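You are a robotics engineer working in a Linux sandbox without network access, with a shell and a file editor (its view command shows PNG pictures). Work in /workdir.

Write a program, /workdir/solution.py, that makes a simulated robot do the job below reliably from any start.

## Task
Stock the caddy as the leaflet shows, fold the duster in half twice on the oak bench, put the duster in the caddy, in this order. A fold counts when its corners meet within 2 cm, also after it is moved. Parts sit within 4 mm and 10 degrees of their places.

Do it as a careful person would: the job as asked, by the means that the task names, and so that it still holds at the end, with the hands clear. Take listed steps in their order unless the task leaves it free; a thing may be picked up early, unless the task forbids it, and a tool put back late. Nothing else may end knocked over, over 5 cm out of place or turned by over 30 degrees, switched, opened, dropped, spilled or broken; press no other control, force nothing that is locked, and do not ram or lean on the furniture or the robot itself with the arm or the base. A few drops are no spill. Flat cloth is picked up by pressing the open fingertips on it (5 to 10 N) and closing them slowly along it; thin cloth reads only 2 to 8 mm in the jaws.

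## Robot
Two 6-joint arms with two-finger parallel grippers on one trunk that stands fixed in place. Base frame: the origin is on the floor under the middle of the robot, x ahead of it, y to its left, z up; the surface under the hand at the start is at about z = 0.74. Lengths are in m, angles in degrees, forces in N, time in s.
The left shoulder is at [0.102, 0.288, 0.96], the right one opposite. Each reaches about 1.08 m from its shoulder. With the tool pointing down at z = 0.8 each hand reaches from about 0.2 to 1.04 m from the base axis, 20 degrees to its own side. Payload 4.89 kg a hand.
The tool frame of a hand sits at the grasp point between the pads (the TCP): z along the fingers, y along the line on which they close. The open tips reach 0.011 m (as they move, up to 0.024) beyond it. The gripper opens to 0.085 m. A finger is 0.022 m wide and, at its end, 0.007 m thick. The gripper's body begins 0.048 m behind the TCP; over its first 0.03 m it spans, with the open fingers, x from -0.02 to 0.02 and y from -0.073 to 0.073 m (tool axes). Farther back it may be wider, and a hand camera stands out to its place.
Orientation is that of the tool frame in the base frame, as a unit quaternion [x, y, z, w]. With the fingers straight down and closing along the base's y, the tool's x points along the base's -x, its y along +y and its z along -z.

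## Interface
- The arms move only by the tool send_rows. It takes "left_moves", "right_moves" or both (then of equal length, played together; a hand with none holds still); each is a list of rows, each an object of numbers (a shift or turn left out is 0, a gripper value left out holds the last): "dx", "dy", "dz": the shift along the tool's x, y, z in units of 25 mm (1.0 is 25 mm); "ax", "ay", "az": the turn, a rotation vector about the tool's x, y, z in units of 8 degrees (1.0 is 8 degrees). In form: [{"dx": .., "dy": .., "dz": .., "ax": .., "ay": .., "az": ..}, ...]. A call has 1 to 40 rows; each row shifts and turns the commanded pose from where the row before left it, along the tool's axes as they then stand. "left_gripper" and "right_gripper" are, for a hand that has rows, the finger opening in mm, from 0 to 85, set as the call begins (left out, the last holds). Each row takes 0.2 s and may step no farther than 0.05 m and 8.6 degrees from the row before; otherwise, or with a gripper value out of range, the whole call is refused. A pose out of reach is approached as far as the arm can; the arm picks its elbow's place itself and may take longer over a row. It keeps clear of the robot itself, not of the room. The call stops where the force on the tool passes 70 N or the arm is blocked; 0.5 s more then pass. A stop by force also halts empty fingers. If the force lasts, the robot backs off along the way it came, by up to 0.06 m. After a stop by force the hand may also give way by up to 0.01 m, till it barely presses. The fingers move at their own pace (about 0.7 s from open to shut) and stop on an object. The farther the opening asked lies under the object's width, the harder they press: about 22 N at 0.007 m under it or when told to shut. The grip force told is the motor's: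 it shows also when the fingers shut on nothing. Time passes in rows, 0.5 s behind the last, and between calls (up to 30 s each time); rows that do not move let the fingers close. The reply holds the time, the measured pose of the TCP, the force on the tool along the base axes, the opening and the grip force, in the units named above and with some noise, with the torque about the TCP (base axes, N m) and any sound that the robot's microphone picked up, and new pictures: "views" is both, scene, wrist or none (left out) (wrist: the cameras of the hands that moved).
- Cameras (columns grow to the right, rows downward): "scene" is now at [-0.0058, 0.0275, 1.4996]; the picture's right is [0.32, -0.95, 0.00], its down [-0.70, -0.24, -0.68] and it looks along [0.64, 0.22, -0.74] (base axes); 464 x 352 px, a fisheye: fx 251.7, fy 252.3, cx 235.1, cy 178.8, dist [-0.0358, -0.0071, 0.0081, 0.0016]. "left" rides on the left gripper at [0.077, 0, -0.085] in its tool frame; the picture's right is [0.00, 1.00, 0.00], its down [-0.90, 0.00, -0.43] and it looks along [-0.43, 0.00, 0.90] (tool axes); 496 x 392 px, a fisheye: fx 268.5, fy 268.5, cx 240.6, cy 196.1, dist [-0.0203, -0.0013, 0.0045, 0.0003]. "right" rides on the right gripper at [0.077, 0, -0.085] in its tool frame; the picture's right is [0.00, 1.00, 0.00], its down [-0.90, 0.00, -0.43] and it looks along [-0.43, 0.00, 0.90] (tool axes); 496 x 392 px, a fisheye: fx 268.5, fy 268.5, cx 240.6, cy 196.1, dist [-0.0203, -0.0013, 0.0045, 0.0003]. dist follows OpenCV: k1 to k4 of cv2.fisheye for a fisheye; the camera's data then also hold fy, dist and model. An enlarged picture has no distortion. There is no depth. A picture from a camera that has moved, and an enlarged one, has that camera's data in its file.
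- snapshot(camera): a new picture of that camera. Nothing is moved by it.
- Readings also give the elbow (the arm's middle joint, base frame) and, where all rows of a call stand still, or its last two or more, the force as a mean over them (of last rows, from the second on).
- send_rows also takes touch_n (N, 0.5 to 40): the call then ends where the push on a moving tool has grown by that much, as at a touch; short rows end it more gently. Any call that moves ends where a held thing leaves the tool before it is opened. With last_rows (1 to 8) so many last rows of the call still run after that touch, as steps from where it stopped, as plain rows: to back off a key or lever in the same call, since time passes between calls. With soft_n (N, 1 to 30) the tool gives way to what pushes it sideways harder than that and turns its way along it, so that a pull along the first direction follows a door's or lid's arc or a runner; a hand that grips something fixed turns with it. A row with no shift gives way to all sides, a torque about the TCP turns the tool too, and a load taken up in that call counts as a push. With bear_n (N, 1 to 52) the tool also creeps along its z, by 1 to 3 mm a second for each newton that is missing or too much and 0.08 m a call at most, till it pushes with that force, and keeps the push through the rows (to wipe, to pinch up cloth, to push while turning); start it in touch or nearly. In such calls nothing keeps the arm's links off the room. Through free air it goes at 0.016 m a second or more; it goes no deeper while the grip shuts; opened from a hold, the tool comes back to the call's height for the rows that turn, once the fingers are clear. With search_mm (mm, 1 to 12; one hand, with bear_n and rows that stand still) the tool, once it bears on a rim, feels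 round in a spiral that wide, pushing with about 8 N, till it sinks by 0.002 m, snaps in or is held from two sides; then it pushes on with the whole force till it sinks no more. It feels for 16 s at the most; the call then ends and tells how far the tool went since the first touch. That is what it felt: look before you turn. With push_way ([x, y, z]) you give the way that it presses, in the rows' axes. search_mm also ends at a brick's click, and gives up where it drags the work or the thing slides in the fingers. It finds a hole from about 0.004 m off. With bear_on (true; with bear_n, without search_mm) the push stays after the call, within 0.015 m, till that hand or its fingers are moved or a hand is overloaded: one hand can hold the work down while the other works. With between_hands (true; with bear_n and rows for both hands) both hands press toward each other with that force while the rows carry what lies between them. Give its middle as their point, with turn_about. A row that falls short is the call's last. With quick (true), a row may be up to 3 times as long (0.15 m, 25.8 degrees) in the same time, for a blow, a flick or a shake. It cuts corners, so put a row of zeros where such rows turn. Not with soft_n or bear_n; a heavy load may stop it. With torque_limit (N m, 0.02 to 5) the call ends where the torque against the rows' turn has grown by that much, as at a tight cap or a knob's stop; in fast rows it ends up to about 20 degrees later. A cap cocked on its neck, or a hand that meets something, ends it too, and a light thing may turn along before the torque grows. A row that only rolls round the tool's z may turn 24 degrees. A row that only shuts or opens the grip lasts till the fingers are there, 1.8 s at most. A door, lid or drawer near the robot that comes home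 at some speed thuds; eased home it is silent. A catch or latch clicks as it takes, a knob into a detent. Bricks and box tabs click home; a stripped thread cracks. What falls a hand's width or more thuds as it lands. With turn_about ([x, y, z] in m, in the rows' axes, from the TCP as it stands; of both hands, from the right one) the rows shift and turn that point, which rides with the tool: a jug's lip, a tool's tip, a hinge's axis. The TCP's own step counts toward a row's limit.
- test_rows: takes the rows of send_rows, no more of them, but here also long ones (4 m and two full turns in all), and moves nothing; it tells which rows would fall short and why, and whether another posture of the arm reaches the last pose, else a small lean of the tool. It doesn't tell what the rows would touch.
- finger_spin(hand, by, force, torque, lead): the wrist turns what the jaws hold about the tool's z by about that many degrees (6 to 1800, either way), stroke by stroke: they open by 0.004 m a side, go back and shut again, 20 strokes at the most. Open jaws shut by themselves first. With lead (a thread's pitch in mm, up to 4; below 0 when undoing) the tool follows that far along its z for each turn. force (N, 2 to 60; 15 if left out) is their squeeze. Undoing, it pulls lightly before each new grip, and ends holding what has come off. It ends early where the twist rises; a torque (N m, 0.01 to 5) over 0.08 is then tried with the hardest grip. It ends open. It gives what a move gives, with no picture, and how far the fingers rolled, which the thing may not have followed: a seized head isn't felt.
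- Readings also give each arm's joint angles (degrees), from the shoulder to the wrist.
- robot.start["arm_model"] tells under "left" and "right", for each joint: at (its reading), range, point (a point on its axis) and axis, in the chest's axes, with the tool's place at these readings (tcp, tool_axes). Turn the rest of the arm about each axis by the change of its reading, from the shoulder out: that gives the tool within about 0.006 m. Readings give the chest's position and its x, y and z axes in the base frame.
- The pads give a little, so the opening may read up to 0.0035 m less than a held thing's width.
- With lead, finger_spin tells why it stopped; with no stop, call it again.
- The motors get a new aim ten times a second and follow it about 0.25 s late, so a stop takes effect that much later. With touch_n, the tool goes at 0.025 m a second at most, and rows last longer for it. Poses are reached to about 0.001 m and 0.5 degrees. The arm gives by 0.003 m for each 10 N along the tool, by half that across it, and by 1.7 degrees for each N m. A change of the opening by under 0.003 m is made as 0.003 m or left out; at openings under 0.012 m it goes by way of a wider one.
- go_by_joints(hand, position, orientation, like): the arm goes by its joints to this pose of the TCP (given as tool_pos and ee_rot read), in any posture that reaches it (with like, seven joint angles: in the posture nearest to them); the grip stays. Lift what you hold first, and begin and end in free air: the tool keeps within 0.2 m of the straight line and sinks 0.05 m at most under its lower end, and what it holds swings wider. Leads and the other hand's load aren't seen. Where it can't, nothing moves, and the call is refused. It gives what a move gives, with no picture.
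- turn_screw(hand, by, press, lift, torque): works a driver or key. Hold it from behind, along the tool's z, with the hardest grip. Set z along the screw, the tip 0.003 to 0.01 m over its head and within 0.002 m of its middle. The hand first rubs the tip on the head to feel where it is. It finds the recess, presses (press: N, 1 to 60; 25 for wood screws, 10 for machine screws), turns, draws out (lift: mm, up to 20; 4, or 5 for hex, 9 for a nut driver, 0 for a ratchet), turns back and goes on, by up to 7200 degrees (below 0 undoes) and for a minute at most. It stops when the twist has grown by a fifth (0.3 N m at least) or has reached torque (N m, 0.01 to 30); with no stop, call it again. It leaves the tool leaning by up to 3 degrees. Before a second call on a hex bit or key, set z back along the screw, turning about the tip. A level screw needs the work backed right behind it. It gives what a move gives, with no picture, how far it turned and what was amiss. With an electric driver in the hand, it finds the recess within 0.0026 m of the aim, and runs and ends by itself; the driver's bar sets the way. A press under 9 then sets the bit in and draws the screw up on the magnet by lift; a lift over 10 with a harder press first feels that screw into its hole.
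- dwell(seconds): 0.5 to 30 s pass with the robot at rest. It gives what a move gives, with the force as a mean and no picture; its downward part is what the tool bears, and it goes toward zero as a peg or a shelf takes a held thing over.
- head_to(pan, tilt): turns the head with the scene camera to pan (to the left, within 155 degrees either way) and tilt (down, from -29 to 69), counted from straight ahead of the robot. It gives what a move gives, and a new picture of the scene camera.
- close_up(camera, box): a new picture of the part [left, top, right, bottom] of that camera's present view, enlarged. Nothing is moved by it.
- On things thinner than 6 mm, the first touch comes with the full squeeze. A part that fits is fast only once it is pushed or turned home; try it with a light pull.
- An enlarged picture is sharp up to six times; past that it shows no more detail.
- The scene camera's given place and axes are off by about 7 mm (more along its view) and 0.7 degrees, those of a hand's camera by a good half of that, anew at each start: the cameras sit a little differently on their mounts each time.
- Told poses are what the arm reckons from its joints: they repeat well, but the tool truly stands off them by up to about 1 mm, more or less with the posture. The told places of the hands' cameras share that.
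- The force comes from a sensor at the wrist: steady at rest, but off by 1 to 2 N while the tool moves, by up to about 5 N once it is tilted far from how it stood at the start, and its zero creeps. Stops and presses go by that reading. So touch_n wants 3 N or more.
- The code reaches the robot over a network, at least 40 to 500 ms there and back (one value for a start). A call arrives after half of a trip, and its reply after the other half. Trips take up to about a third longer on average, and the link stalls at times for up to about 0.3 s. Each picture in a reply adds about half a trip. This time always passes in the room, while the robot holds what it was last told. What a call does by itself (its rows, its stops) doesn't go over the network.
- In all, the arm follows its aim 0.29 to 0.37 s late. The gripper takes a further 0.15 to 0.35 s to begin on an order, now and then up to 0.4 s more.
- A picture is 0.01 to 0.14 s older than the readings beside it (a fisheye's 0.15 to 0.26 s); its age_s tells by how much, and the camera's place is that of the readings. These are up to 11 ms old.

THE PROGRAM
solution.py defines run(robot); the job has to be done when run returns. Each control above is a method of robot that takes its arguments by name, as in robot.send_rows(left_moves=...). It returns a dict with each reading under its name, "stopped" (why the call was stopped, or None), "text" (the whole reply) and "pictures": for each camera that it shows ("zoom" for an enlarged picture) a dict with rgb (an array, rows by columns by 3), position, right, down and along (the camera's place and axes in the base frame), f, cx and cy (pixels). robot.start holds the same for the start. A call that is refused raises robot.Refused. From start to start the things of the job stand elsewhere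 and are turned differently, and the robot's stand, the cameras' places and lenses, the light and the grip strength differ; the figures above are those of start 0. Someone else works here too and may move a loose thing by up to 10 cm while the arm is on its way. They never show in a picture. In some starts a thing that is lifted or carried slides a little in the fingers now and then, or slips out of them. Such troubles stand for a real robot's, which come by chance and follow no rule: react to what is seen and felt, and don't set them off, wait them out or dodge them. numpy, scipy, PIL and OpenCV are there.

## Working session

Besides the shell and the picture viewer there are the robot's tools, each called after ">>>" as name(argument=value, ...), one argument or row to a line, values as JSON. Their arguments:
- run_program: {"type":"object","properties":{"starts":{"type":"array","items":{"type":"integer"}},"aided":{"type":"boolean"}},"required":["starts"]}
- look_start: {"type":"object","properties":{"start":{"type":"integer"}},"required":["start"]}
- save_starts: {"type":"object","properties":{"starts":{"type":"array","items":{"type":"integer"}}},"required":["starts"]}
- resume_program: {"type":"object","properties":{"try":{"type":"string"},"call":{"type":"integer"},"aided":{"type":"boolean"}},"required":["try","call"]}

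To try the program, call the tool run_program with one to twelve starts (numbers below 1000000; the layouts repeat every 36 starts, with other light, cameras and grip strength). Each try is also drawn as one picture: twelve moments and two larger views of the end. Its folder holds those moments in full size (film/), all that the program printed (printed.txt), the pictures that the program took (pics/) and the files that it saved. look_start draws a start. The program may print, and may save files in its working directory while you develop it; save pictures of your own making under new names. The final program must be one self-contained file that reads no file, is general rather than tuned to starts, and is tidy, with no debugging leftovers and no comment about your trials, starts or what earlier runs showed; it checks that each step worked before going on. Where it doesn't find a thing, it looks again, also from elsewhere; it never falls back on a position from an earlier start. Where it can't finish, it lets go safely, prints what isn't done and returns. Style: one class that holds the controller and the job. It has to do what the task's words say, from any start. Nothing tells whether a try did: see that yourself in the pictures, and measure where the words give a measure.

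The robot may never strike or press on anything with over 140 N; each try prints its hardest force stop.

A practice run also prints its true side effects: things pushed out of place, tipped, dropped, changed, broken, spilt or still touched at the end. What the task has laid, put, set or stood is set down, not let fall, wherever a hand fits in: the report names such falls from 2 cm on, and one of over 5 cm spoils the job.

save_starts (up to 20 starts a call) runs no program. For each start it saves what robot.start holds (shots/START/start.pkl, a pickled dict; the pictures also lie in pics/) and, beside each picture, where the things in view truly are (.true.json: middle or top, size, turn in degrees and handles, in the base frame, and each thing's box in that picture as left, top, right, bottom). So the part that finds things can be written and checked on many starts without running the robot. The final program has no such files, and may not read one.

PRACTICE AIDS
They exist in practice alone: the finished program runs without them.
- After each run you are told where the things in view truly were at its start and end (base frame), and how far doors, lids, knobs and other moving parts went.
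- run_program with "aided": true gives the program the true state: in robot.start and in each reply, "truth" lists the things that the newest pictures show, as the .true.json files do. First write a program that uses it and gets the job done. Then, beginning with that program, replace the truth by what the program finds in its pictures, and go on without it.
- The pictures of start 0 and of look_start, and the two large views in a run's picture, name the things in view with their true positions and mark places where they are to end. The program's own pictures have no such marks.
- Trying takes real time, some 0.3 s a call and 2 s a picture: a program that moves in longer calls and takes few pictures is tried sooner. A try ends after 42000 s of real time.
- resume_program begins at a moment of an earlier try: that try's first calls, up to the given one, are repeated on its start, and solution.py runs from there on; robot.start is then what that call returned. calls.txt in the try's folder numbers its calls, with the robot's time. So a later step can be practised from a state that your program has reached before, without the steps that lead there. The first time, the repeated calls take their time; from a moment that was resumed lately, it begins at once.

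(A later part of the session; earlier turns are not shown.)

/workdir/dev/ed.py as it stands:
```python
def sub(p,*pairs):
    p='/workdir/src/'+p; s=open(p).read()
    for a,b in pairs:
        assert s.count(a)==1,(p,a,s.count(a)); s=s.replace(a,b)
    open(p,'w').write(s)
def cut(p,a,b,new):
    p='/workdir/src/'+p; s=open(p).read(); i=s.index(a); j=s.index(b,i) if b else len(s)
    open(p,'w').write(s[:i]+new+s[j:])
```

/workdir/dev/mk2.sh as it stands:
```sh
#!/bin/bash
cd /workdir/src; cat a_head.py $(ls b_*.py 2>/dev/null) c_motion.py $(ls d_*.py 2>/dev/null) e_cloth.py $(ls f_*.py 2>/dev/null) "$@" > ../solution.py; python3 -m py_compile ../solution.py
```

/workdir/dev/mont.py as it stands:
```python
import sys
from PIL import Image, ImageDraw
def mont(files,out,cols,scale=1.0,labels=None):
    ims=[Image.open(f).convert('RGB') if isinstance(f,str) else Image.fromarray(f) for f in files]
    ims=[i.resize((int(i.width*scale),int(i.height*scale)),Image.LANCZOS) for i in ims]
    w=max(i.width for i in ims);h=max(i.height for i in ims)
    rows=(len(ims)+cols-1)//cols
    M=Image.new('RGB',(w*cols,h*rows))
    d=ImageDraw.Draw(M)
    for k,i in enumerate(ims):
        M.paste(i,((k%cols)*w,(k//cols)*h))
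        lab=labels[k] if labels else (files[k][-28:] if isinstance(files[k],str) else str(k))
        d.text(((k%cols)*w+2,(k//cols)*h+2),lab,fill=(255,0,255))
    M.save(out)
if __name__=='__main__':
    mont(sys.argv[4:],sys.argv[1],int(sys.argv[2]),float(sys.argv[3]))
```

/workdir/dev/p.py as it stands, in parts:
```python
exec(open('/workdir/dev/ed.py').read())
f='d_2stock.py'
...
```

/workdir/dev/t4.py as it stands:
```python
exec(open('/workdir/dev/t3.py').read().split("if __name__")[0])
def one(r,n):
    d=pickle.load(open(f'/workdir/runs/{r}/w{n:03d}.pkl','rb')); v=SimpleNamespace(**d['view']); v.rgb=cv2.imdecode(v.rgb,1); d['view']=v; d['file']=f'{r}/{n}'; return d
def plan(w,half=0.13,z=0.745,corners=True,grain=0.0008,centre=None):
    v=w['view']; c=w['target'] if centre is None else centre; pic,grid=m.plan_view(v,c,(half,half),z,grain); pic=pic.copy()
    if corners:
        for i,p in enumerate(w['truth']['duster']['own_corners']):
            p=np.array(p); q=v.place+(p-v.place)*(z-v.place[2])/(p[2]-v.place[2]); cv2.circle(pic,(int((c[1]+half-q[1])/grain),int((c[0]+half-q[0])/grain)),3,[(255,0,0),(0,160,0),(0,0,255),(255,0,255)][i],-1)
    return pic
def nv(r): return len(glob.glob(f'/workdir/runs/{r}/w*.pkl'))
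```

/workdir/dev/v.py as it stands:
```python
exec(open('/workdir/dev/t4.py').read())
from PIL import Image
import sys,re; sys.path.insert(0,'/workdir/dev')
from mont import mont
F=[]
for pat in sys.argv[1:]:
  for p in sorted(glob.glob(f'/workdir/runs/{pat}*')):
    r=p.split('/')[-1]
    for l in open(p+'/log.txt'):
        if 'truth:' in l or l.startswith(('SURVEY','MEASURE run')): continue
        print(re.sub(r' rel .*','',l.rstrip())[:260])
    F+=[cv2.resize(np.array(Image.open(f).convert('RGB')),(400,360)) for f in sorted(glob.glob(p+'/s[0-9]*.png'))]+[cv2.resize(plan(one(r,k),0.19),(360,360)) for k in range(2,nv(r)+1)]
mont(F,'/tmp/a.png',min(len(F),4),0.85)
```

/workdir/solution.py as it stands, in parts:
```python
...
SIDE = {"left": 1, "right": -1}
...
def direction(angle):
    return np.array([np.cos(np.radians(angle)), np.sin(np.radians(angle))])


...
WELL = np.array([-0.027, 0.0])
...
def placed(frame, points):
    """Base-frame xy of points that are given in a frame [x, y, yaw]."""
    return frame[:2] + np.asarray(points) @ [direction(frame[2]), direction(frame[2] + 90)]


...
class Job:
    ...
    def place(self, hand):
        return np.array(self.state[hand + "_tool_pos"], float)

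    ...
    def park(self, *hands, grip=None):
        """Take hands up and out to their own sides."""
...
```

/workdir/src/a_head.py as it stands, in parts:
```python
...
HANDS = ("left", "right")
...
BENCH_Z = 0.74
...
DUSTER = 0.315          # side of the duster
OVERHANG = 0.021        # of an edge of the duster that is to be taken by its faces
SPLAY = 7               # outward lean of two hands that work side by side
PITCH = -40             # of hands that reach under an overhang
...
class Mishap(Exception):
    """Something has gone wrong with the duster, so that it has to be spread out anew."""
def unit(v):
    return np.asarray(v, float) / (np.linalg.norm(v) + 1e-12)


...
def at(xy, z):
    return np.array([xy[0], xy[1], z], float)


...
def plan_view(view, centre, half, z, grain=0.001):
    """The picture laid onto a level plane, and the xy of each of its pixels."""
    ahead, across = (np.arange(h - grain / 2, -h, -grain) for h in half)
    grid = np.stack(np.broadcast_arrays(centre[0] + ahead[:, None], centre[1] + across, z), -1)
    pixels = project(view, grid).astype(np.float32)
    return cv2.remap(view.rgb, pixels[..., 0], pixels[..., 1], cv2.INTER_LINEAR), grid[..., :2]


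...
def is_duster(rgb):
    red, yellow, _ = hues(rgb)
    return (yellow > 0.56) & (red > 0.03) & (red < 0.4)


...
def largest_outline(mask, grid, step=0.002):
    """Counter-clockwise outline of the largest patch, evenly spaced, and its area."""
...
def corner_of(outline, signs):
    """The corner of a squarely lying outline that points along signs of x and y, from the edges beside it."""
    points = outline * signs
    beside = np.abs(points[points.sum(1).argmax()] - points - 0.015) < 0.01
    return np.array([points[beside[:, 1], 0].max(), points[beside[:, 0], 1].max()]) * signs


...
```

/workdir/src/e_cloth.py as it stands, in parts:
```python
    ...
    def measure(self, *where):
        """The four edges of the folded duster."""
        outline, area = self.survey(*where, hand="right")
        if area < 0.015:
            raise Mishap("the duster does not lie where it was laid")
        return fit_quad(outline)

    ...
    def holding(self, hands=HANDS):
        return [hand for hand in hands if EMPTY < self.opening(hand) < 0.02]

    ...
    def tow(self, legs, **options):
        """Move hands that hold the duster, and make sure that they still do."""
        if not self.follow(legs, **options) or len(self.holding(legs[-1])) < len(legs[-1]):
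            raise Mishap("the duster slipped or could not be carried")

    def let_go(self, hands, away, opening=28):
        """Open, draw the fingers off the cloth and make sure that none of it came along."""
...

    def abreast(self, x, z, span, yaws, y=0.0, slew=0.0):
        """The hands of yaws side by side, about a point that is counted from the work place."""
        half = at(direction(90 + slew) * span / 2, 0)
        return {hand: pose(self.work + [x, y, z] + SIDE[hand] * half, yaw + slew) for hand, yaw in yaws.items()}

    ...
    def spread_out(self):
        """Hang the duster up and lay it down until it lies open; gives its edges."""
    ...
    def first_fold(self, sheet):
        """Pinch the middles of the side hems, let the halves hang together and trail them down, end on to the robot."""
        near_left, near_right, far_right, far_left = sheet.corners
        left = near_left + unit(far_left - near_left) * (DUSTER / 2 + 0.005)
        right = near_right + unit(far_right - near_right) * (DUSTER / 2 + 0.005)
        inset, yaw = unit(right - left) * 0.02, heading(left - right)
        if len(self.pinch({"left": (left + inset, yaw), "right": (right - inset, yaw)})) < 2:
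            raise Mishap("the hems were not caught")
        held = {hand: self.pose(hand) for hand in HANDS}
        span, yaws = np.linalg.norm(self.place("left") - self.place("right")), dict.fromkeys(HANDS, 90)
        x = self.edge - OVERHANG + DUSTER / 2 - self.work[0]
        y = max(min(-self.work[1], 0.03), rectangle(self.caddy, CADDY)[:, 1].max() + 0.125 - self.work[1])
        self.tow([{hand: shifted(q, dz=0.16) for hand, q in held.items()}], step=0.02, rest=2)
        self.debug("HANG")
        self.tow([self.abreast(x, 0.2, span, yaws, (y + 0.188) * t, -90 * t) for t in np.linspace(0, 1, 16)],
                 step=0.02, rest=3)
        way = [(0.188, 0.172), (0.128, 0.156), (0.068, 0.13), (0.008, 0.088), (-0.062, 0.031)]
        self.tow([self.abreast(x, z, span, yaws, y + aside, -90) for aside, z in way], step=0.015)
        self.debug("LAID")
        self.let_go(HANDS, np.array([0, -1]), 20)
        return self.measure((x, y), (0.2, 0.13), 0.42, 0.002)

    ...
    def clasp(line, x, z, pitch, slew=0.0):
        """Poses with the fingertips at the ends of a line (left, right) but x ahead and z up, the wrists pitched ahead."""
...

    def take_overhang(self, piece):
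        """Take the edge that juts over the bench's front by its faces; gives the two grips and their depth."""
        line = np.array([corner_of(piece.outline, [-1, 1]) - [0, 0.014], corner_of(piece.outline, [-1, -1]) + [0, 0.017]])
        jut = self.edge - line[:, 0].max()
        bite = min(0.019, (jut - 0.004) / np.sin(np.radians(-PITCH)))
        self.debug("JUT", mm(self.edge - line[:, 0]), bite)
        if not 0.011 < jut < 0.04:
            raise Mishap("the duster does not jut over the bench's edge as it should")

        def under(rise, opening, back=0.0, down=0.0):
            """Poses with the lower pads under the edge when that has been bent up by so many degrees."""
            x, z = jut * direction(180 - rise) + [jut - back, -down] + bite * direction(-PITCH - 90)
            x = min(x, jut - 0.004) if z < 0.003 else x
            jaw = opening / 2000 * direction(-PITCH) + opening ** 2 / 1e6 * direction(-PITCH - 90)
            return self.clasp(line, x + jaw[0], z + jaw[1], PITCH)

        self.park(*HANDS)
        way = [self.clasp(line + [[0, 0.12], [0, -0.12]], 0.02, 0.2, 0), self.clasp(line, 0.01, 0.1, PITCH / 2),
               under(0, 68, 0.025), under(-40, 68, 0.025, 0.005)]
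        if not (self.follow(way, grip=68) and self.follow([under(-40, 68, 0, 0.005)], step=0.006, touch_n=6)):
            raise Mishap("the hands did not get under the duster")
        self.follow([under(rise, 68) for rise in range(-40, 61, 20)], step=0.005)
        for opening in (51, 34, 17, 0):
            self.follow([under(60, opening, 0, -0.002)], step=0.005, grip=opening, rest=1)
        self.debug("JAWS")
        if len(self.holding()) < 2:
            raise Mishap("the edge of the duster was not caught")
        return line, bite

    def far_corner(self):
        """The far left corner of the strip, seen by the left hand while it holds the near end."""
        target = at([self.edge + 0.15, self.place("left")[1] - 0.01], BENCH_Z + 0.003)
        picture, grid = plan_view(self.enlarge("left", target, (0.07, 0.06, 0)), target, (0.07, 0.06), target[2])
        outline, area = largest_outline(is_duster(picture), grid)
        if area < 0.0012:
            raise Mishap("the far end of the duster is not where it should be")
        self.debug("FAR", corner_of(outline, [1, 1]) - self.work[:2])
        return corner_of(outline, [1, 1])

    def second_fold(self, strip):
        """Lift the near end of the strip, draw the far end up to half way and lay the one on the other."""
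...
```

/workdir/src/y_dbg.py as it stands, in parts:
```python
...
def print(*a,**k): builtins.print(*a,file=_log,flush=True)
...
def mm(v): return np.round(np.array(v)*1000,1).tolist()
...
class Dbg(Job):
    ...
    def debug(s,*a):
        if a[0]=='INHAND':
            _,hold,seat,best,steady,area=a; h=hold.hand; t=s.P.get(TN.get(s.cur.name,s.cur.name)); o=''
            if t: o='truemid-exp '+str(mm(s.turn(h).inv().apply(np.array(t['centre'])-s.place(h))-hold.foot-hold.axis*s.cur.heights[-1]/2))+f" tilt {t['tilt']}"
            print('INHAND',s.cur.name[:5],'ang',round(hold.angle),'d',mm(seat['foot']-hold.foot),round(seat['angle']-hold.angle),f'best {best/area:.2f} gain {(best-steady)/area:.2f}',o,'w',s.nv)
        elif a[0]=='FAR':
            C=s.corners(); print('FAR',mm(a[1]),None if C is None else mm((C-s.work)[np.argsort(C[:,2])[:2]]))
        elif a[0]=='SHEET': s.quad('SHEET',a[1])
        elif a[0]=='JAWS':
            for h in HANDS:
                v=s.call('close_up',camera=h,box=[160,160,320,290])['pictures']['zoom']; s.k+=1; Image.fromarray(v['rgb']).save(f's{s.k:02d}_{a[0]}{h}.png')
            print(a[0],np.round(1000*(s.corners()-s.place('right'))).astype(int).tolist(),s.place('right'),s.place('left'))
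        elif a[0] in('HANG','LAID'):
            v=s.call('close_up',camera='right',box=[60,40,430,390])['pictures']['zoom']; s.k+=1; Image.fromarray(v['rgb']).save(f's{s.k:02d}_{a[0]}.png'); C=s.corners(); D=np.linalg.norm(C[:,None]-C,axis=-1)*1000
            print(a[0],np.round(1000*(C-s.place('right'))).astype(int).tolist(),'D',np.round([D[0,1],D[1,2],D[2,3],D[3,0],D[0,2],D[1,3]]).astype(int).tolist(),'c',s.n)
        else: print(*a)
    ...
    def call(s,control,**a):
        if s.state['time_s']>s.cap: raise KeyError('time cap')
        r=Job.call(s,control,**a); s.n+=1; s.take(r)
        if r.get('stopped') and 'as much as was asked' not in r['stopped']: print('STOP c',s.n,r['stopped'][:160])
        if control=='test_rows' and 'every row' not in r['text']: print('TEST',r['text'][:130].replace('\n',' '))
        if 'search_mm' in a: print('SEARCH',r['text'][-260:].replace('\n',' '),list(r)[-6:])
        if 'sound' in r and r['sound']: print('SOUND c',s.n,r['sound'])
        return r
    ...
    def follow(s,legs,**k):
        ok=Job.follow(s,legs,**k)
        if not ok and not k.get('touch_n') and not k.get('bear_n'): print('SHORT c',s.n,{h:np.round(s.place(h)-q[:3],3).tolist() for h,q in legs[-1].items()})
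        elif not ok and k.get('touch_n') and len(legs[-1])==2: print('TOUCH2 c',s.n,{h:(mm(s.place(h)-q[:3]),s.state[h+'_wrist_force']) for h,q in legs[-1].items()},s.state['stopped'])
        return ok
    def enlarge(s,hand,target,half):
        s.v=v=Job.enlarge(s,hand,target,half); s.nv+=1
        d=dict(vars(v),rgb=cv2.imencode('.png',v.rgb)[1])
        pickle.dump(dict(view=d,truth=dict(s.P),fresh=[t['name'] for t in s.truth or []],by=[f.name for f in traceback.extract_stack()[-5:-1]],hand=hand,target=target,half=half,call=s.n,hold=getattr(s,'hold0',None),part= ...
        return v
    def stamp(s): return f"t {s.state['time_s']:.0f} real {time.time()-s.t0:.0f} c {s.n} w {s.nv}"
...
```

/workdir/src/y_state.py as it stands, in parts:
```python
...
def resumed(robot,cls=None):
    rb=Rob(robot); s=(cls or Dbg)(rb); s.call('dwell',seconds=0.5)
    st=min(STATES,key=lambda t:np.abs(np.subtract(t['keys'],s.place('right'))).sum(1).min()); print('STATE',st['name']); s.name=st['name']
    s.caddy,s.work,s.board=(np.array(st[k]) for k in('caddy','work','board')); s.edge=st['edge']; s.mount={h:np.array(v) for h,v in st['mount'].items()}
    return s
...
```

View /tmp/a.png

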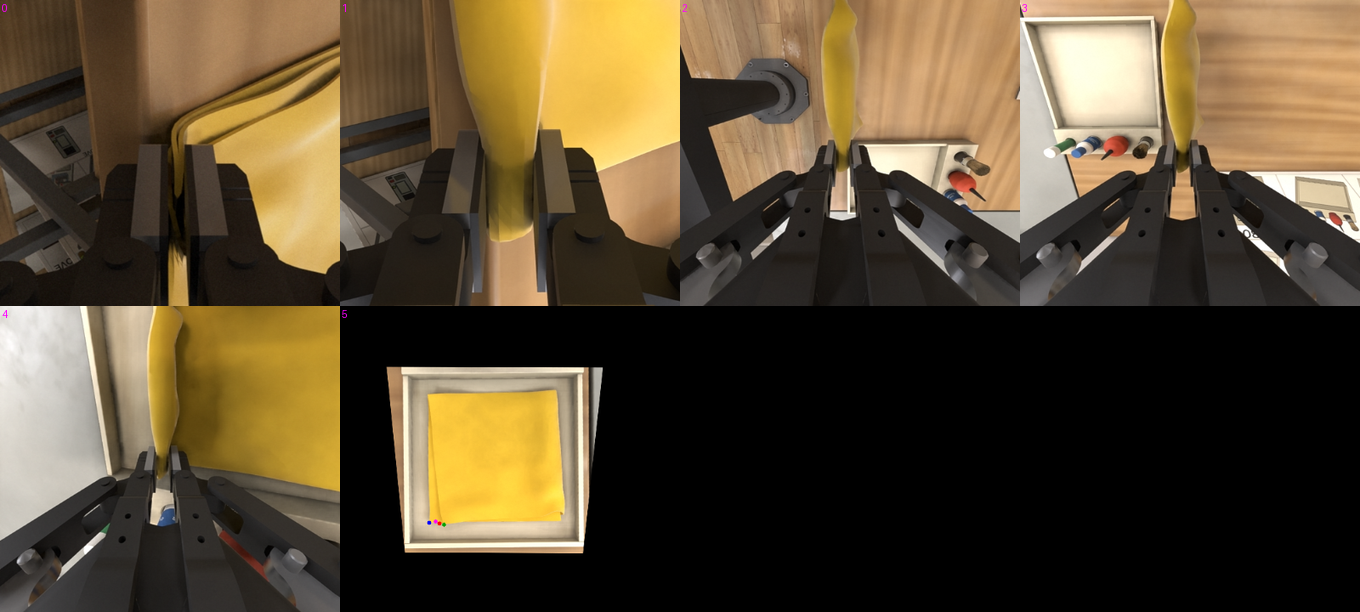

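```bash
cd /workdir; cp src/e_cloth.py dev/e_cloth_turnstow.txt
cat > dev/c1.py <<'E'
import sys,glob,re,ast,numpy as np
for d in sorted(glob.glob('runs/'+sys.argv[1]+'*')):
    L=open(d+'/log.txt').read().split('\n')
    for i,l in enumerate(L):
        if l.startswith('SHEET'):
            S=np.array(ast.literal_eval(re.search(r'TRUE (\[\[.*?\]\])',L[i+1]).group(1))); Q=np.array(ast.literal_eval(re.search(r'rel (\[\[.*?\]\])',l).group(1))); sl=l
        if l.startswith('PINCH'): P=ast.literal_eval(re.search(r'(\{.*\})',l).group(1))
        if l.startswith('MEASURE first_fold'):
            C=np.array(ast.literal_eval(re.search(r'TRUE (\[\[.*?\]\])',L[i+1]).group(1))); o=d[-3:]
            n=np.argsort(S[:,0])[:2]; f=np.argsort(S[:,0])[2:]
            for h,q,sg in(('left',0,1),('right',1,-1)):
                a=max(n,key=lambda k:sg*S[k,1]); b=max(f,key=lambda k:sg*S[k,1]); p=np.array(P[h][0]); u=(Q[3-q]-Q[q]); u/=np.linalg.norm(u)
                o+=f" | {h[0]} near {(p-S[a,:2])@u:.0f} far {(S[b,:2]-p)@u:.0f} z{S[a,2]:.0f},{S[b,2]:.0f} w{P[h][2]} A-B {np.round(C[a]-C[b]).astype(int).tolist()}"
            print(o,re.search(r'edges (\[.*?\])',sl).group(1))
E
python dev/c1.py 045_; python dev/c1.py 028_ 2>&1 | tail -12
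```

```text
116 | l near 160 far 67 z1,12 w2.5 A-B [-2, 11, 2] | r near 159 far 95 z5,6 w2.5 A-B [-7, 8, 0] [317.3, 280.4, 306.3, 262.8]
117 | l near 158 far 147 z2,12 w2.9 A-B [1, 8, 5] | r near 159 far 136 z1,16 w2.4 A-B [1, 19, 3] [313.8, 312.4, 314.7, 311.0]
124 | l near 157 far 130 z1,26 w2.3 A-B [15, 5, 2] | r near 159 far 150 z2,2 w2.3 A-B [8, 16, 17] [317.2, 315.5, 305.5, 307.1]
140 | l near 157 far 117 z1,16 w2.7 A-B [-3, 7, 0] | r near 158 far 93 z1,7 w2.7 A-B [-4, 8, -1] [315.3, 286.2, 313.2, 285.6]
154 | l near 160 far 147 z1,15 w2.6 A-B [1, 7, 2] | r near 158 far 146 z1,1 w2.9 A-B [3, 6, -2] [311.1, 299.1, 315.4, 300.8]
168 | l near 163 far 98 z1,23 w2.9 A-B [1, 11, 0] | r near 157 far 103 z1,2 w2.3 A-B [3, 10, 3] [312.7, 261.3, 315.6, 253.1]
184 | l near 158 far 100 z11,7 w2.4 A-B [5, 1, 11] | r near 161 far 99 z1,19 w2.4 A-B [8, 19, -8] [312.2, 278.6, 313.5, 281.3]
193 | l near 159 far 97 z4,15 w2.9 A-B [1, 15, 1] | r near 156 far 62 z4,10 w2.3 A-B [-5, 18, 2] [317.1, 254.8, 310.5, 292.5]
214 | l near 151 far 105 z1,13 w2.3 A-B [-1, 4, 0] | r near 159 far 97 z1,6 w2.3 A-B [-7, 7, 1] [313.5, 293.3, 307.3, 263.7]
180 | l near 154 far 158 z1,12 w2.8 A-B [-10, 8, 0] | r near 150 far 148 z15,8 w2.3 A-B [0, 6, 16] [314.9, 312.3, 308.9, 315.9]
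181 | l near 157 far 97 z1,17 w2.5 A-B [-6, 4, 2] | r near 154 far 104 z1,8 w2.5 A-B [-11, 4, 0] [317.8, 282.6, 310.9, 283.9]
184 | l near 156 far 145 z1,20 w2.4 A-B [-5, 0, 2] | r near 156 far 96 z1,3 w2.4 A-B [-3, 1, 1] [313.4, 280.9, 310.0, 294.7]
185 | l near 154 far 118 z1,25 w2.2 A-B [-9, 8, 0] | r near 152 far 121 z1,6 w3.0 A-B [-8, 7, 0] [314.1, 286.4, 317.2, 288.2]
187 | l near 147 far 158 z13,5 w2.5 A-B [-1, 8, 9] | r near 153 far 150 z1,16 w2.5 A-B [-4, 8, 1] [312.3, 314.7, 311.3, 308.9]
191 | l near 150 far 102 z5,9 w2.4 A-B [-1, 4, 2] | r near 157 far 109 z1,20 w2.7 A-B [-6, 8, 1] [313.4, 279.3, 312.5, 288.5]
199 | l near 157 far 74 z2,22 w2.2 A-B [-4, -2, 7] | r near 151 far 99 z13,9 w2.2 A-B [3, -1, 5] [313.8, 278.0, 310.0, 261.9]
200 | l near 152 far 157 z1,9 w2.4 A-B [-2, -5, 3] | r near 149 far 158 z10,1 w2.4 A-B [0, -3, 5] [310.2, 309.4, 314.3, 314.3]
201 | l near 152 far 106 z4,19 w2.8 A-B [0, 3, 7] | r near 157 far 97 z1,6 w2.8 A-B [-3, 3, 1] [313.2, 289.0, 314.2, 280.5]
202 | l near 156 far 150 z1,6 w2.6 A-B [-6, 2, 1] | r near 155 far 154 z1,14 w2.6 A-B [-3, 2, 1] [317.0, 315.6, 319.3, 313.8]
203 | l near 154 far 94 z1,3 w2.4 A-B [-9, 2, 2] | r near 153 far 104 z10,19 w2.4 A-B [-3, 6, 7] [316.6, 283.8, 302.5, 284.3]
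210 | l near 155 far 77 z1,10 w3.1 A-B [-3, 5, 2] | r near 152 far 74 z1,3 w2.3 A-B [-9, 9, 0] [313.6, 268.2, 317.0, 269.0]
```

```bash
cd /workdir && cat > /tmp/e1.py <<'E'
exec(open('/workdir/dev/ed.py').read())
f='e_cloth.py'
sub(f,('unit(far_left - near_left) * (DUSTER / 2 + 0.005)','unit(far_left - near_left) * (DUSTER / 2 + 0.002)'),
('unit(far_right - near_right) * (DUSTER / 2 + 0.005)','unit(far_right - near_right) * (DUSTER / 2 + 0.002)'),
('''    def abreast(self, x, z, span, yaws, y=0.0, slew=0.0):''','''    def abreast(self, x, z, span, yaws, y=0.0, slew=0.0, lean=(0, 0)):'''),
('SIDE[hand] * half, yaw + slew) for','SIDE[hand] * half, yaw + slew, lean) for'),
('''        way = [(0.188, 0.172), (0.128, 0.156), (0.068, 0.13), (0.008, 0.088), (-0.062, 0.031)]
        self.tow([self.abreast(x, z, span, yaws, y + aside, -90) for aside, z in way], step=0.015)
''','''        way = [(0.188, 0.172, 0), (0.128, 0.156, 0), (0.068, 0.13, 0), (0.005, 0.088, -10), (-0.071, 0.031, -20)]
        self.tow([self.abreast(x, z, span, yaws, y + aside, -90, (0, lean)) for aside, z, lean in way], step=0.015)
'''))
cut(f,'    def far_corner','','''    def trailing_corner(self):
        """The left corner of the strip's trailing end, seen by the left hand while it holds the other end."""
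        target = at([self.edge - 0.01, self.place("left")[1] - 0.01], BENCH_Z)
        picture, grid = plan_view(self.enlarge("left", target, (0.05, 0.06, 0)), target, (0.05, 0.06), target[2])
        outline, area = largest_outline(is_duster(picture), grid)
        if area < 0.0012:
            raise Mishap("the end of the duster is not where it should be")
        self.debug("FAR", corner_of(outline, [-1, 1]) - self.work[:2])
        return corner_of(outline, [-1, 1])

    def second_fold(self, strip):
        """Hang the strip by its near end, draw it over the bench's edge but for the last bit and lay end on end."""
        line, bite = self.take_overhang(strip)
        line[:, 0] += self.edge - line[0, 0]
        way = [(-0.01, 0.05, PITCH), (-0.02, 0.115, PITCH / 2), (-0.03, 0.2, 0), (-0.05, 0.34, 0)]
        self.tow([self.clasp(line, *stop) for stop in way], step=0.015, rest=2)
        self.debug("HANG")
        way = [(-0.05, 0.16, 0), (0.04, 0.15, 0), (0.15, 0.16, 0)]
        self.tow([self.clasp(line, *stop) for stop in way], step=0.015, rest=2)
        x = 0.15
        for _ in range(4):
            excess = self.edge - OVERHANG - self.trailing_corner()[0]
            if excess < 0.003:
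                break
            x += min(excess, 0.02)
            self.tow([self.clasp(line, x, 0.16, 0)], step=0.006, rest=2)
        self.debug("HANG")
        for way in ((0.14, 0.14, 0), (0.1, 0.11, -10), (0.06, 0.075, -20)), ((0.015, 0.03, -32), (0, 0.012, -35)):
            shift = self.trailing_corner() - line[0] + [bite, -GRIP_INSET]
            self.tow([self.clasp(line + shift, *stop) for stop in way], step=0.012, rest=2)
        self.debug("LAID")
        self.let_go(HANDS, np.array([-1, 0]), 18)
        return self.measure((-0.11, line.mean(0)[1] - self.work[1]), (0.14, 0.13), 0.36, 0.004)

    def stow(self, packet):
        """Hang the packet by the edge where its corners meet and lay it in the well, the same face up."""
        line, _ = self.take_overhang(packet)
        way = [(0.02, 0.05, PITCH), (0.045, 0.12, PITCH / 2), (0.07, 0.19, 0)]
        self.tow([self.clasp(line, *stop) for stop in way], step=0.015, rest=2)
        self.debug("HANG")
        well = placed(self.caddy, WELL)
        line = placed([*well, self.caddy[2]], line - line.mean(0))
        self.tow([self.clasp(line, 0.078, 0.19, 0, self.caddy[2])], step=0.02, rest=3)
        self.debug("HANG")
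        way = [(0.078, 0.143, 0), (0.055, 0.135, 0), (0.03, 0.113, -5), (-0.015, 0.065, -15), (-0.055, 0.02, -25)]
        self.tow([self.clasp(line, *stop, self.caddy[2]) for stop in way], step=0.01, rest=1)
        self.debug("LAID")
        self.let_go(HANDS, np.array([-0.6, 0]), 16)
        return self.measure(well - self.work[:2], (0.097, 0.11), 0.36, 0.01)
''')
sub(f,('corner_of(piece.outline, [-1, 1]) - [0, 0.014]','corner_of(piece.outline, [-1, 1]) - [0, GRIP_INSET]'))
sub('a_head.py',('SPLAY = 7 ','GRIP_INSET = 0.014      # from the side hems to the middle of the fingers that hold such an edge\nSPLAY = 7 '))
E
python /tmp/e1.py && cat > src/z5.py <<'E'
def run(robot):
    s=resumed(robot); s.cap=s.state['time_s']+500
    try:
        s.stow(s.second_fold(s.first_fold(s.spread_out()))); print('DONE',s.stamp())
    except Exception: print(traceback.format_exc())
E
bash dev/mk2.sh y_dbg.py y_state.py z5.py && grep -c "def trailing_corner" solution.py
```

```text
1
```

>>> resume_program(
  try="028_start202",
  call=72,
  aided=true,
)

```text
start 202: the program ran to its end; ended at 355 s after 70 calls; force stops 0; side effects: none; picture: runs/049_start202/film.png
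truly, at the start (base frame, m): stubby brush middle [0.493, 0.339, 0.786], turned 45.0 degrees; air puffer middle [0.668, 0.241, 0.795], turned -75.0 degrees; cleaner bottle middle [0.543, 0.32, 0.785], turned -101.0 degrees; swab tube middle [0.654, 0.387, 0.783], turned -114.0 degrees; duster middle [0.606, -0.007, 0.757], its own corners [[0.545, -0.045, 0.741], [0.492, 0.009, 0.744], [0.672, -0.014, 0.741], [0.618, -0.083, 0.746]], 25% lying open; oak bench top [0.678, -0.02, 0.74], turned -90.0 degrees; caddy top [0.521, -0.325, 0.746], turned -90.0 degrees; caddy middle [0.548, -0.325, 0.755], turned -90.0 degrees; cleaning job board middle [0.548, 0.315, 0.744], turned -90.0 degrees; leaflet middle [0.863, 0.05, 0.873], turned -95.0 degrees
truly, at the end (base frame, m): stubby brush middle [0.493, 0.339, 0.786], turned 45.0 degrees; air puffer middle [0.668, 0.241, 0.795], turned -75.0 degrees; cleaner bottle middle [0.543, 0.32, 0.785], turned -101.0 degrees; swab tube middle [0.654, 0.387, 0.783], turned -114.0 degrees; duster middle [0.519, -0.36, 0.754], its own corners [[0.438, -0.309, 0.747], [0.436, -0.306, 0.76], [0.496, -0.242, 0.747], [0.493, -0.245, 0.751]], 30% lying open; oak bench top [0.678, -0.02, 0.74], turned -90.0 degrees; caddy top [0.521, -0.325, 0.746], turned -90.0 degrees; caddy middle [0.548, -0.325, 0.755], turned -90.0 degrees; cleaning job board middle [0.548, 0.315, 0.744], turned -90.0 degrees
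```

```bash
cd /workdir && python dev/v.py 049_
```

```text
STATE 045_start193
SHEET edges [317.7, 317.2, 319.2, 313.3] stray 4.3 gaps [4.5, 3.0, 2.2, 5.0]
     TRUE [[150.9, -108.8, 14.0], [-158.1, -90.8, 1.0], [-138.1, 224.2, 1.0], [166.9, 203.2, 6.0]] d01,12,23,30,02,13 [310, 316, 306, 313, 441, 438] t 189 real 370 c 4 w 1
PINCH {'left': ([18.5, 197.7], 86, 2.9, 135), 'right': ([0.3, -80.2], 86, 2.6, 139)} ['left', 'right'] t 207 real 415 c 9 w 1
HANG [[9, -24, -164], [-2, -20, -167], [24, 294, -165], [37, 290, -159]] D [12, 315, 15, 315, 318, 313] c 11
LAID [[-20, 148, -44], [-19, 150, -35], [296, 150, -28], [292, 148, -30]] D [10, 315, 5, 312, 316, 311] c 14
MEASURE first_fold edges [159.1, 316.6, 161.6, 310.2] stray 4.9 gaps [3.9, 1.4, 0.9, 4.7]
     TRUE [[-189.1, 107.2, -13.0], [-190.1, 109.2, -4.0], [124.9, 108.2, 4.0], [120.9, 106.2, 2.0]] d01,12,23,30,02,13 [9, 315, 5, 310, 314, 311] t 239 real 509 c 20 w 2
JUT [18.0, 24.4] 0.019
JAWS [[13, 137, -12], [0, 134, 6], [302, 144, -19], [301, 141, -21]] [ 0.3387 -0.0708  0.7642] [0.3441 0.0634 0.7632]
HANG [[5, 137, -12], [6, 134, 9], [4, 153, -309], [0, 153, -306]] D [21, 319, 5, 294, 297, 316] c 32
FAR [-174.5, 121.1] [[-177.1, 130.2, -55.0], [-183.1, 127.2, -52.0]]
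HANG [[5, 136, -12], [5, 132, 9], [-152, 162, -239], [-159, 159, -236]] D [21, 295, 8, 279, 277, 296] c 35
FAR [-174.5, 121.1] [[-176.1, 130.2, -55.0], [-183.1, 127.2, -52.0]]
FAR [-173.5, 125.1] [[-174.1, 126.2, -62.0], [-179.1, 124.2, -59.0]]
LAID [[13, 136, -11], [1, 134, 7], [-2, 146, -94], [-8, 144, -92]] D [22, 102, 7, 84, 85, 100] c 40
MEASURE second_fold edges [163.2, 122.4, 163.5, 128.2] stray 6.5 gaps [6.5, 1.9, 0.8, 1.0]
     TRUE [[-180.1, 117.2, -11.0], [-189.1, 119.2, 3.0], [-175.1, 127.2, -62.0], [-180.1, 125.2, -60.0]] d01,12,23,30,02,13 [17, 67, 6, 50, 52, 64] t 298 real 717 c 46 w 6
JUT [20.5, 17.5] 0.019
JAWS [[11, 139, -20], [-4, 137, -1], [7, 152, -94], [4, 150, -92]] [ 0.3366 -0.0609  0.7639] [0.3342 0.0785 0.762 ]
HANG [[-6, 140, -19], [-5, 138, 3], [-57, 153, -304], [-63, 151, -304]] D [23, 313, 6, 291, 290, 314] c 58
HANG [[-4, 139, -21], [-3, 137, 2], [-101, 204, -206], [-104, 200, -202]] D [23, 239, 6, 216, 219, 236] c 60
LAID [[6, 140, -25], [-4, 138, -3], [41, 204, -40], [38, 201, -36]] D [24, 88, 6, 70, 74, 83] c 62
MEASURE stow edges [178.8, 155.9, 193.8, 161.3] stray 17.4 gaps [18.1, 16.7, 5.1, 25.9]
     TRUE [[-87.1, -270.8, 7.0], [-89.1, -267.8, 20.0], [-29.1, -203.8, 7.0], [-32.1, -206.8, 11.0]] d01,12,23,30,02,13 [13, 89, 6, 84, 89, 84] t 354 real 930 c 68 w 7
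DONE t 354 real 930 c 68 w 7
```

View /tmp/a.png

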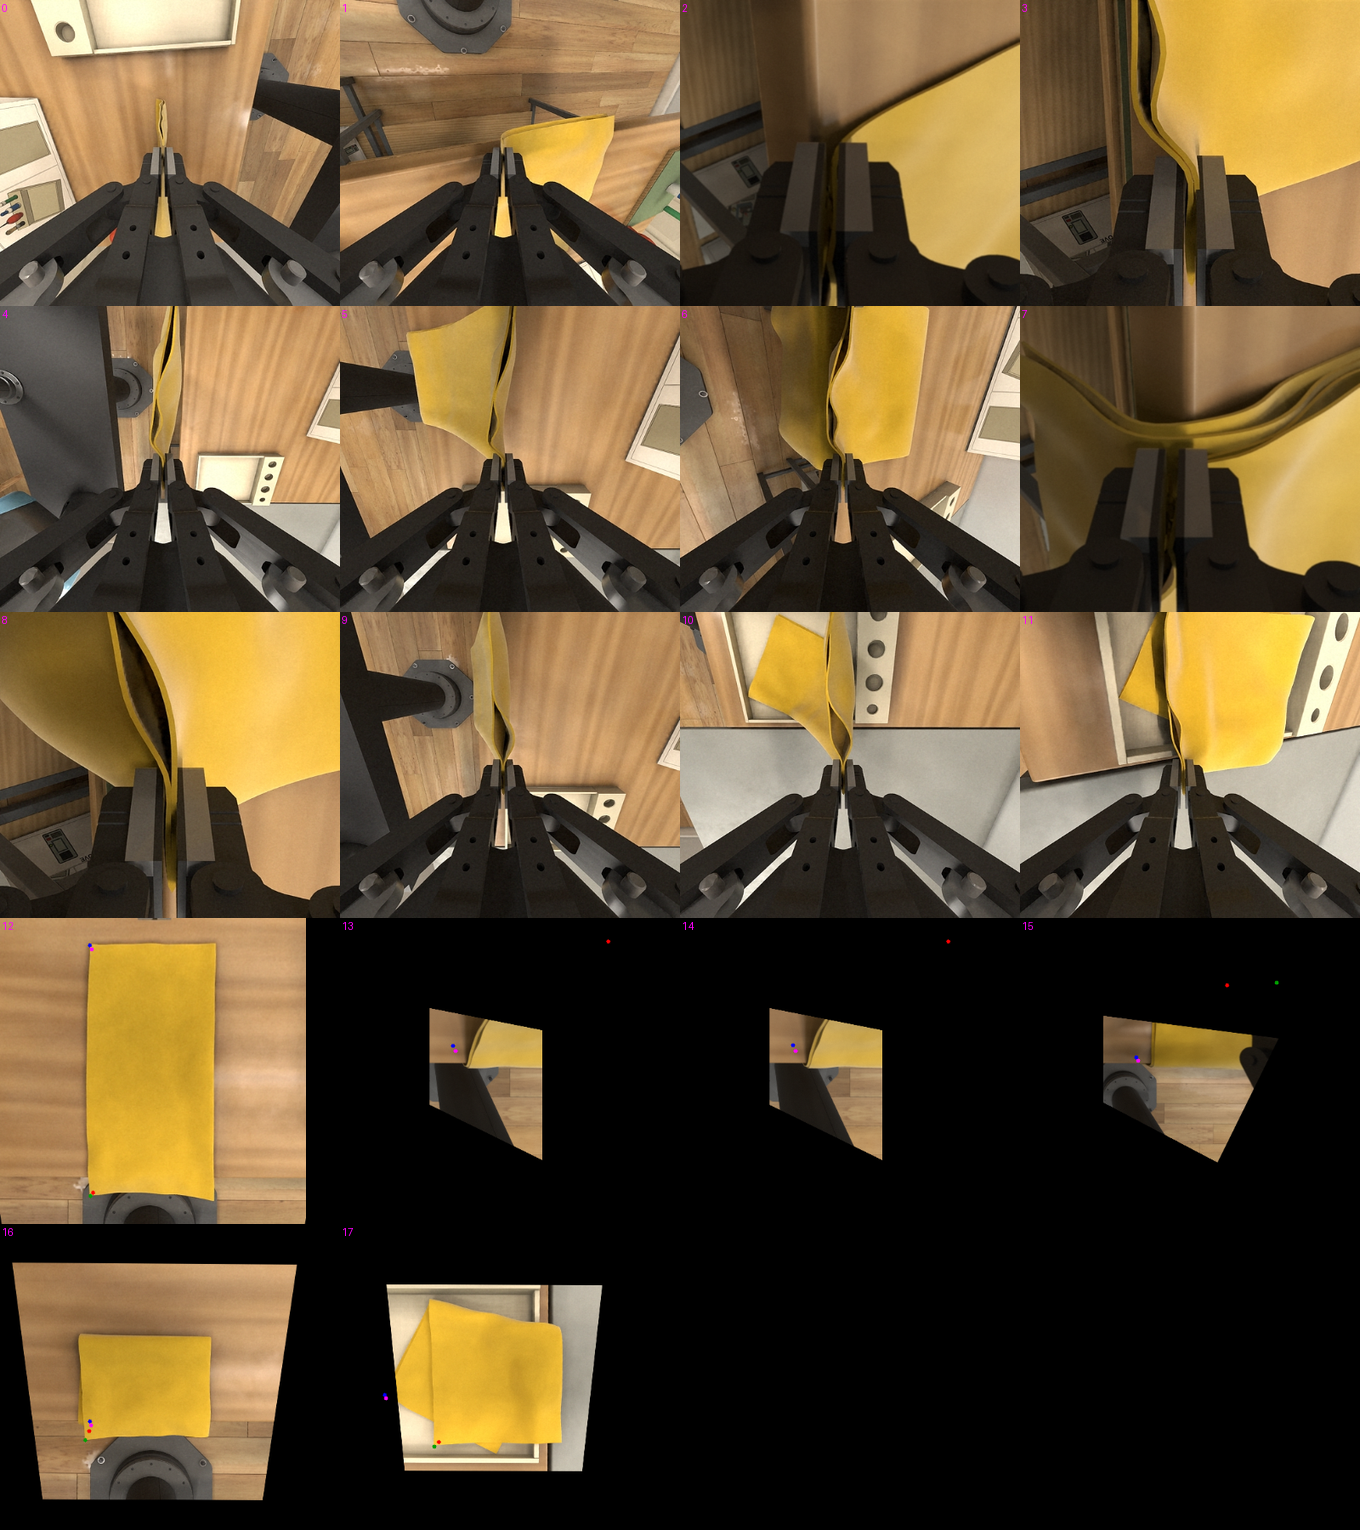

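```bash
cd /workdir; cat > dev/c2.py <<'E'
import sys,glob,re,ast,numpy as np
for d in sorted(glob.glob('runs/'+sys.argv[1]+'*')):
    L=open(d+'/log.txt').read().split('\n'); on=0
    for i,l in enumerate(L):
        if l.startswith('MEASURE first_fold'):
            C=np.array(ast.literal_eval(re.search(r'TRUE (\[\[.*?\]\])',L[i+1]).group(1))); n=np.argsort(C[:,0])[:2]; n=sorted(n,key=lambda k:C[k,2]); o=f"{d[-3:]} F1 {np.round(C[n]+[168,0,0]).astype(int).tolist()}"; on=1
        elif on and l.startswith('JUT'): o+=' '+l[:24]
        elif on and l.startswith(('JAWS','HANG')):
            C=np.array(ast.literal_eval(re.search(r'(\[\[.*?\]\])',l).group(1))); o+=f" {l[0]} {C[n][:,[0,2]].tolist()}"
            if l[0]=='H': print(o); on=0
E
python dev/c2.py 045_
```

```text
116 F1 [[-23, -27, -3], [-16, -35, -3]] JUT [0.022  0.0223] 0.01 J [[-32, -7], [-25, -7]] J [[-22, -12], [-18, -25]] J [[0, 2], [7, -8]] H [[2, 0], [1, -11]]
117 F1 [[-23, 50, -4], [-22, 68, -1]] JUT [0.024 0.025] 0.019 J [[-28, -9], [-28, -6]] J [[-24, -21], [-22, -17]] J [[5, -5], [3, -1]] H [[1, -6], [2, -3]]
124 F1 [[-27, 52, -15], [-19, 68, 2]] JUT [0.02   0.0228] 0.01 J [[-23, -22], [-26, -3]] J [[-28, -15], [-22, -19]] J [[0, 4], [4, 2]] H [[2, 6], [3, 1]]
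140 F1 [[-22, -24, -4], [-18, -32, -3]] JUT [0.021  0.0227] 0.01 J [[-29, -8], [-25, -7]] J [[-27, -16], [-22, -22]] J [[1, 4], [5, -3]] H [[3, 1], [2, -6]]
154 F1 [[-18, 70, 5], [-21, 64, 7]] JUT [0.021  0.0218] 0.01 J [[-26, 1], [-29, 3]] J [[-21, -16], [-22, -16]] J [[1, -1], [1, -1]] H [[2, 0], [1, 1]]
168 F1 [[-23, -37, -6], [-20, -27, -3]] JUT [0.018 0.023] 0.019 J [[-27, -13], [-24, -10]] J [[-22, -18], [-20, -16]] J [[2, 3], [3, 4]] H [[3, 6], [4, 5]]
184 F1 [[-16, 4, 0], [-24, -15, 8]] JUT [0.025 0.024] 0.019 J [[-23, -2], [-31, 5]] J [[-23, -22], [-22, -19]] J [[5, -6], [4, -6]] H [[-1, -10], [-1, -8]]
193 F1 [[-12, 86, -6], [-17, 104, -4]] JUT [0.013  0.0228] 0.01 J [[-11, -19], [-16, -17]] J [[-11, -44], [-13, -24]] J [[11, -25], [15, -3]] H [[-19, -155], [10, -6]]
214 F1 [[-15, 104, -3], [-22, 111, -2]] JUT [0.024  0.0234] 0.01 J [[-22, -7], [-29, -6]] J [[-18, -25], [-18, -14]] J [[7, -11], [2, -4]] H [[-1, -14], [-1, -7]]
```

```bash
cd /workdir; cat > /tmp/e1.py <<'E'
exec(open('/workdir/dev/ed.py').read())
f='e_cloth.py'
cut(f,'    def take_overhang','    def stow','''    def take_overhang(self, piece):
        """Take the edge that juts over the bench's front by its faces; gives the grips and their depth."""
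        ends = np.array([corner_of(piece.outline, [-1, SIDE[hand]]) for hand in HANDS])
        jut, line = self.edge - ends[:, 0], np.c_[[self.edge] * 2, ends[:, 1] + [-GRIP_INSET, 0.017]]
        self.debug("JUT", mm(jut))
        if jut.min() < 0.012 or jut.max() > 0.04:
            raise Mishap("the duster does not jut over the bench's edge as it should")

        def under(x, z, opening=68):
            """Poses with the tips of the lower fingers there."""
            jaw = opening / 2000 * direction(-PITCH) + opening ** 2 / 1e6 * direction(-PITCH - 90)
            return self.clasp(line, x + jaw[0], z + jaw[1], PITCH)

        self.park(*HANDS)
        way = [self.clasp(line + [[0, 0.12], [0, -0.12]], 0, 0.2, 0), self.clasp(line, -0.01, 0.1, PITCH / 2),
               under(-0.036, -0.015), under(-0.03, -0.04)]
        if not (self.follow(way, grip=68) and self.follow([under(-0.003, -0.04)], step=0.006, touch_n=6)):
            raise Mishap("the hands did not get under the duster")
        self.follow([under(-0.003, 0.001), under(-0.001, 0.005)], step=0.006)
        for opening in (51, 34, 17, 0):
            self.follow([under(-0.001, 0.007, opening)], step=0.005, grip=opening, rest=1)
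        self.debug("JAWS")
        if len(self.holding()) < 2:
            raise Mishap("the edge of the duster was not caught")
        return line, jut[0] - 0.002

    def trailing_corner(self):
        """The left corner of the strip's trailing end, seen by the left hand while it holds the other end."""
        target = at([self.edge, self.place("left")[1] - 0.01], BENCH_Z)
        picture, grid = plan_view(self.enlarge("left", target, (0.06, 0.06, 0)), target, (0.06, 0.06), target[2])
        outline, area = largest_outline(is_duster(picture), grid)
        if area < 0.0008:
            raise Mishap("the end of the duster is not where it should be")
        self.debug("FAR", corner_of(outline, [-1, 1]) - self.work[:2])
        return corner_of(outline, [-1, 1])

    def second_fold(self, strip):
        """Hang the strip by its near end, draw it over the bench's edge but for the last bit and lay end on end."""
        line, bite = self.take_overhang(strip)

        def carry(*way, shift=0, step=0.012):
            self.tow([self.clasp(line + shift, *stop) for stop in way], step=step, rest=2)

        carry((-0.01, 0.05, PITCH), (-0.02, 0.115, PITCH / 2))
        reach = 0.245
        for trial in (True, False):
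            carry((-0.03, 0.22, 0), (-0.05, 0.34, 0), (-0.05, 0.22, 0), (0.06, 0.18, 0), step=0.02)
            self.debug("HANG")
            carry((0.16, 0.125, -10), (reach, 0.12, -10))
            reach -= self.trailing_corner()[0] - self.edge + OVERHANG
        carry((0.15, 0.135, -5), (0.1, 0.11, -12))
        for way in ((0.06, 0.075, -22),), ((0.015, 0.03, -32), (0, 0.012, -35)):
            carry(*way, shift=self.trailing_corner() - line[0] + [bite, -GRIP_INSET])
        self.debug("LAID")
        self.let_go(HANDS, np.array([-1, 0]), 18)
        return self.measure((-0.11, line.mean(0)[1] - self.work[1]), (0.14, 0.13), 0.36, 0.004)

''')
sub(f,('way = [(0.02, 0.05, PITCH), (0.045, 0.12, PITCH / 2), (0.07, 0.19, 0)]','way = [(0, 0.05, PITCH), (0.025, 0.12, PITCH / 2), (0.05, 0.19, 0)]'))
sub('y_dbg.py',("""            for h in HANDS:
                v=s.call('close_up'""","""            for h in HANDS[:1]:
                v=s.call('close_up'"""))
E
python /tmp/e1.py && cat > src/z5.py <<'E'
def run(robot):
    s=resumed(robot); s.cap=s.state['time_s']+500
    try:
        s.stow(s.second_fold(s.measure((s.edge+0.137-s.work[0],s.place('right')[1]-s.work[1]),(0.2,0.13),0.42,0.002))); print('DONE',s.stamp())
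    except Exception: print(traceback.format_exc())
E
python dev/mkres.py 028_start202; bash dev/mk2.sh y_dbg.py y_state.py z5.py && grep -c "def carry" solution.py; grep -n close_up runs/049_start202/calls.txt | tail -18 | head -8; sed -i 's/mont(F,.\/tmp\/a.png.,min(len(F),4),0.85)/mont(F,"\/tmp\/a.png",min(len(F),5),0.68)/' dev/v.py
```

```text
2
85:85 210.1 s close_up
88:88 224.8 s close_up
94:94 239.0 s close_up
103:103 259.6 s close_up
104:104 260.1 s close_up
106:106 266.9 s close_up
108:108 274.1 s close_up
109:109 274.4 s close_up
```

>>> resume_program(
  try="049_start202",
  call=94,
  aided=true,
)

```text
start 202: the program ran to its end; ended at 372 s after 56 calls; force stops 0; side effects: none; picture: runs/050_start202/film.png
truly, at the start (base frame, m): stubby brush middle [0.493, 0.339, 0.786], turned 45.0 degrees; air puffer middle [0.668, 0.241, 0.795], turned -75.0 degrees; cleaner bottle middle [0.543, 0.32, 0.785], turned -101.0 degrees; swab tube middle [0.654, 0.387, 0.783], turned -114.0 degrees; duster middle [0.606, -0.007, 0.757], its own corners [[0.545, -0.045, 0.741], [0.492, 0.009, 0.744], [0.672, -0.014, 0.741], [0.618, -0.083, 0.746]], 25% lying open; oak bench top [0.678, -0.02, 0.74], turned -90.0 degrees; caddy top [0.521, -0.325, 0.746], turned -90.0 degrees; caddy middle [0.548, -0.325, 0.755], turned -90.0 degrees; cleaning job board middle [0.548, 0.315, 0.744], turned -90.0 degrees; leaflet middle [0.863, 0.05, 0.873], turned -95.0 degrees
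truly, at the end (base frame, m): stubby brush middle [0.493, 0.339, 0.786], turned 45.0 degrees; air puffer middle [0.668, 0.241, 0.795], turned -75.0 degrees; cleaner bottle middle [0.543, 0.32, 0.785], turned -101.0 degrees; swab tube middle [0.654, 0.387, 0.783], turned -114.0 degrees; duster middle [0.497, -0.323, 0.753], its own corners [[0.431, -0.253, 0.76], [0.435, -0.249, 0.771], [0.432, -0.25, 0.747], [0.426, -0.257, 0.754]], 23% lying open; oak bench top [0.678, -0.02, 0.74], turned -90.0 degrees; caddy top [0.521, -0.325, 0.746], turned -90.0 degrees; caddy middle [0.548, -0.325, 0.755], turned -90.0 degrees; cleaning job board middle [0.548, 0.315, 0.744], turned -90.0 degrees
```

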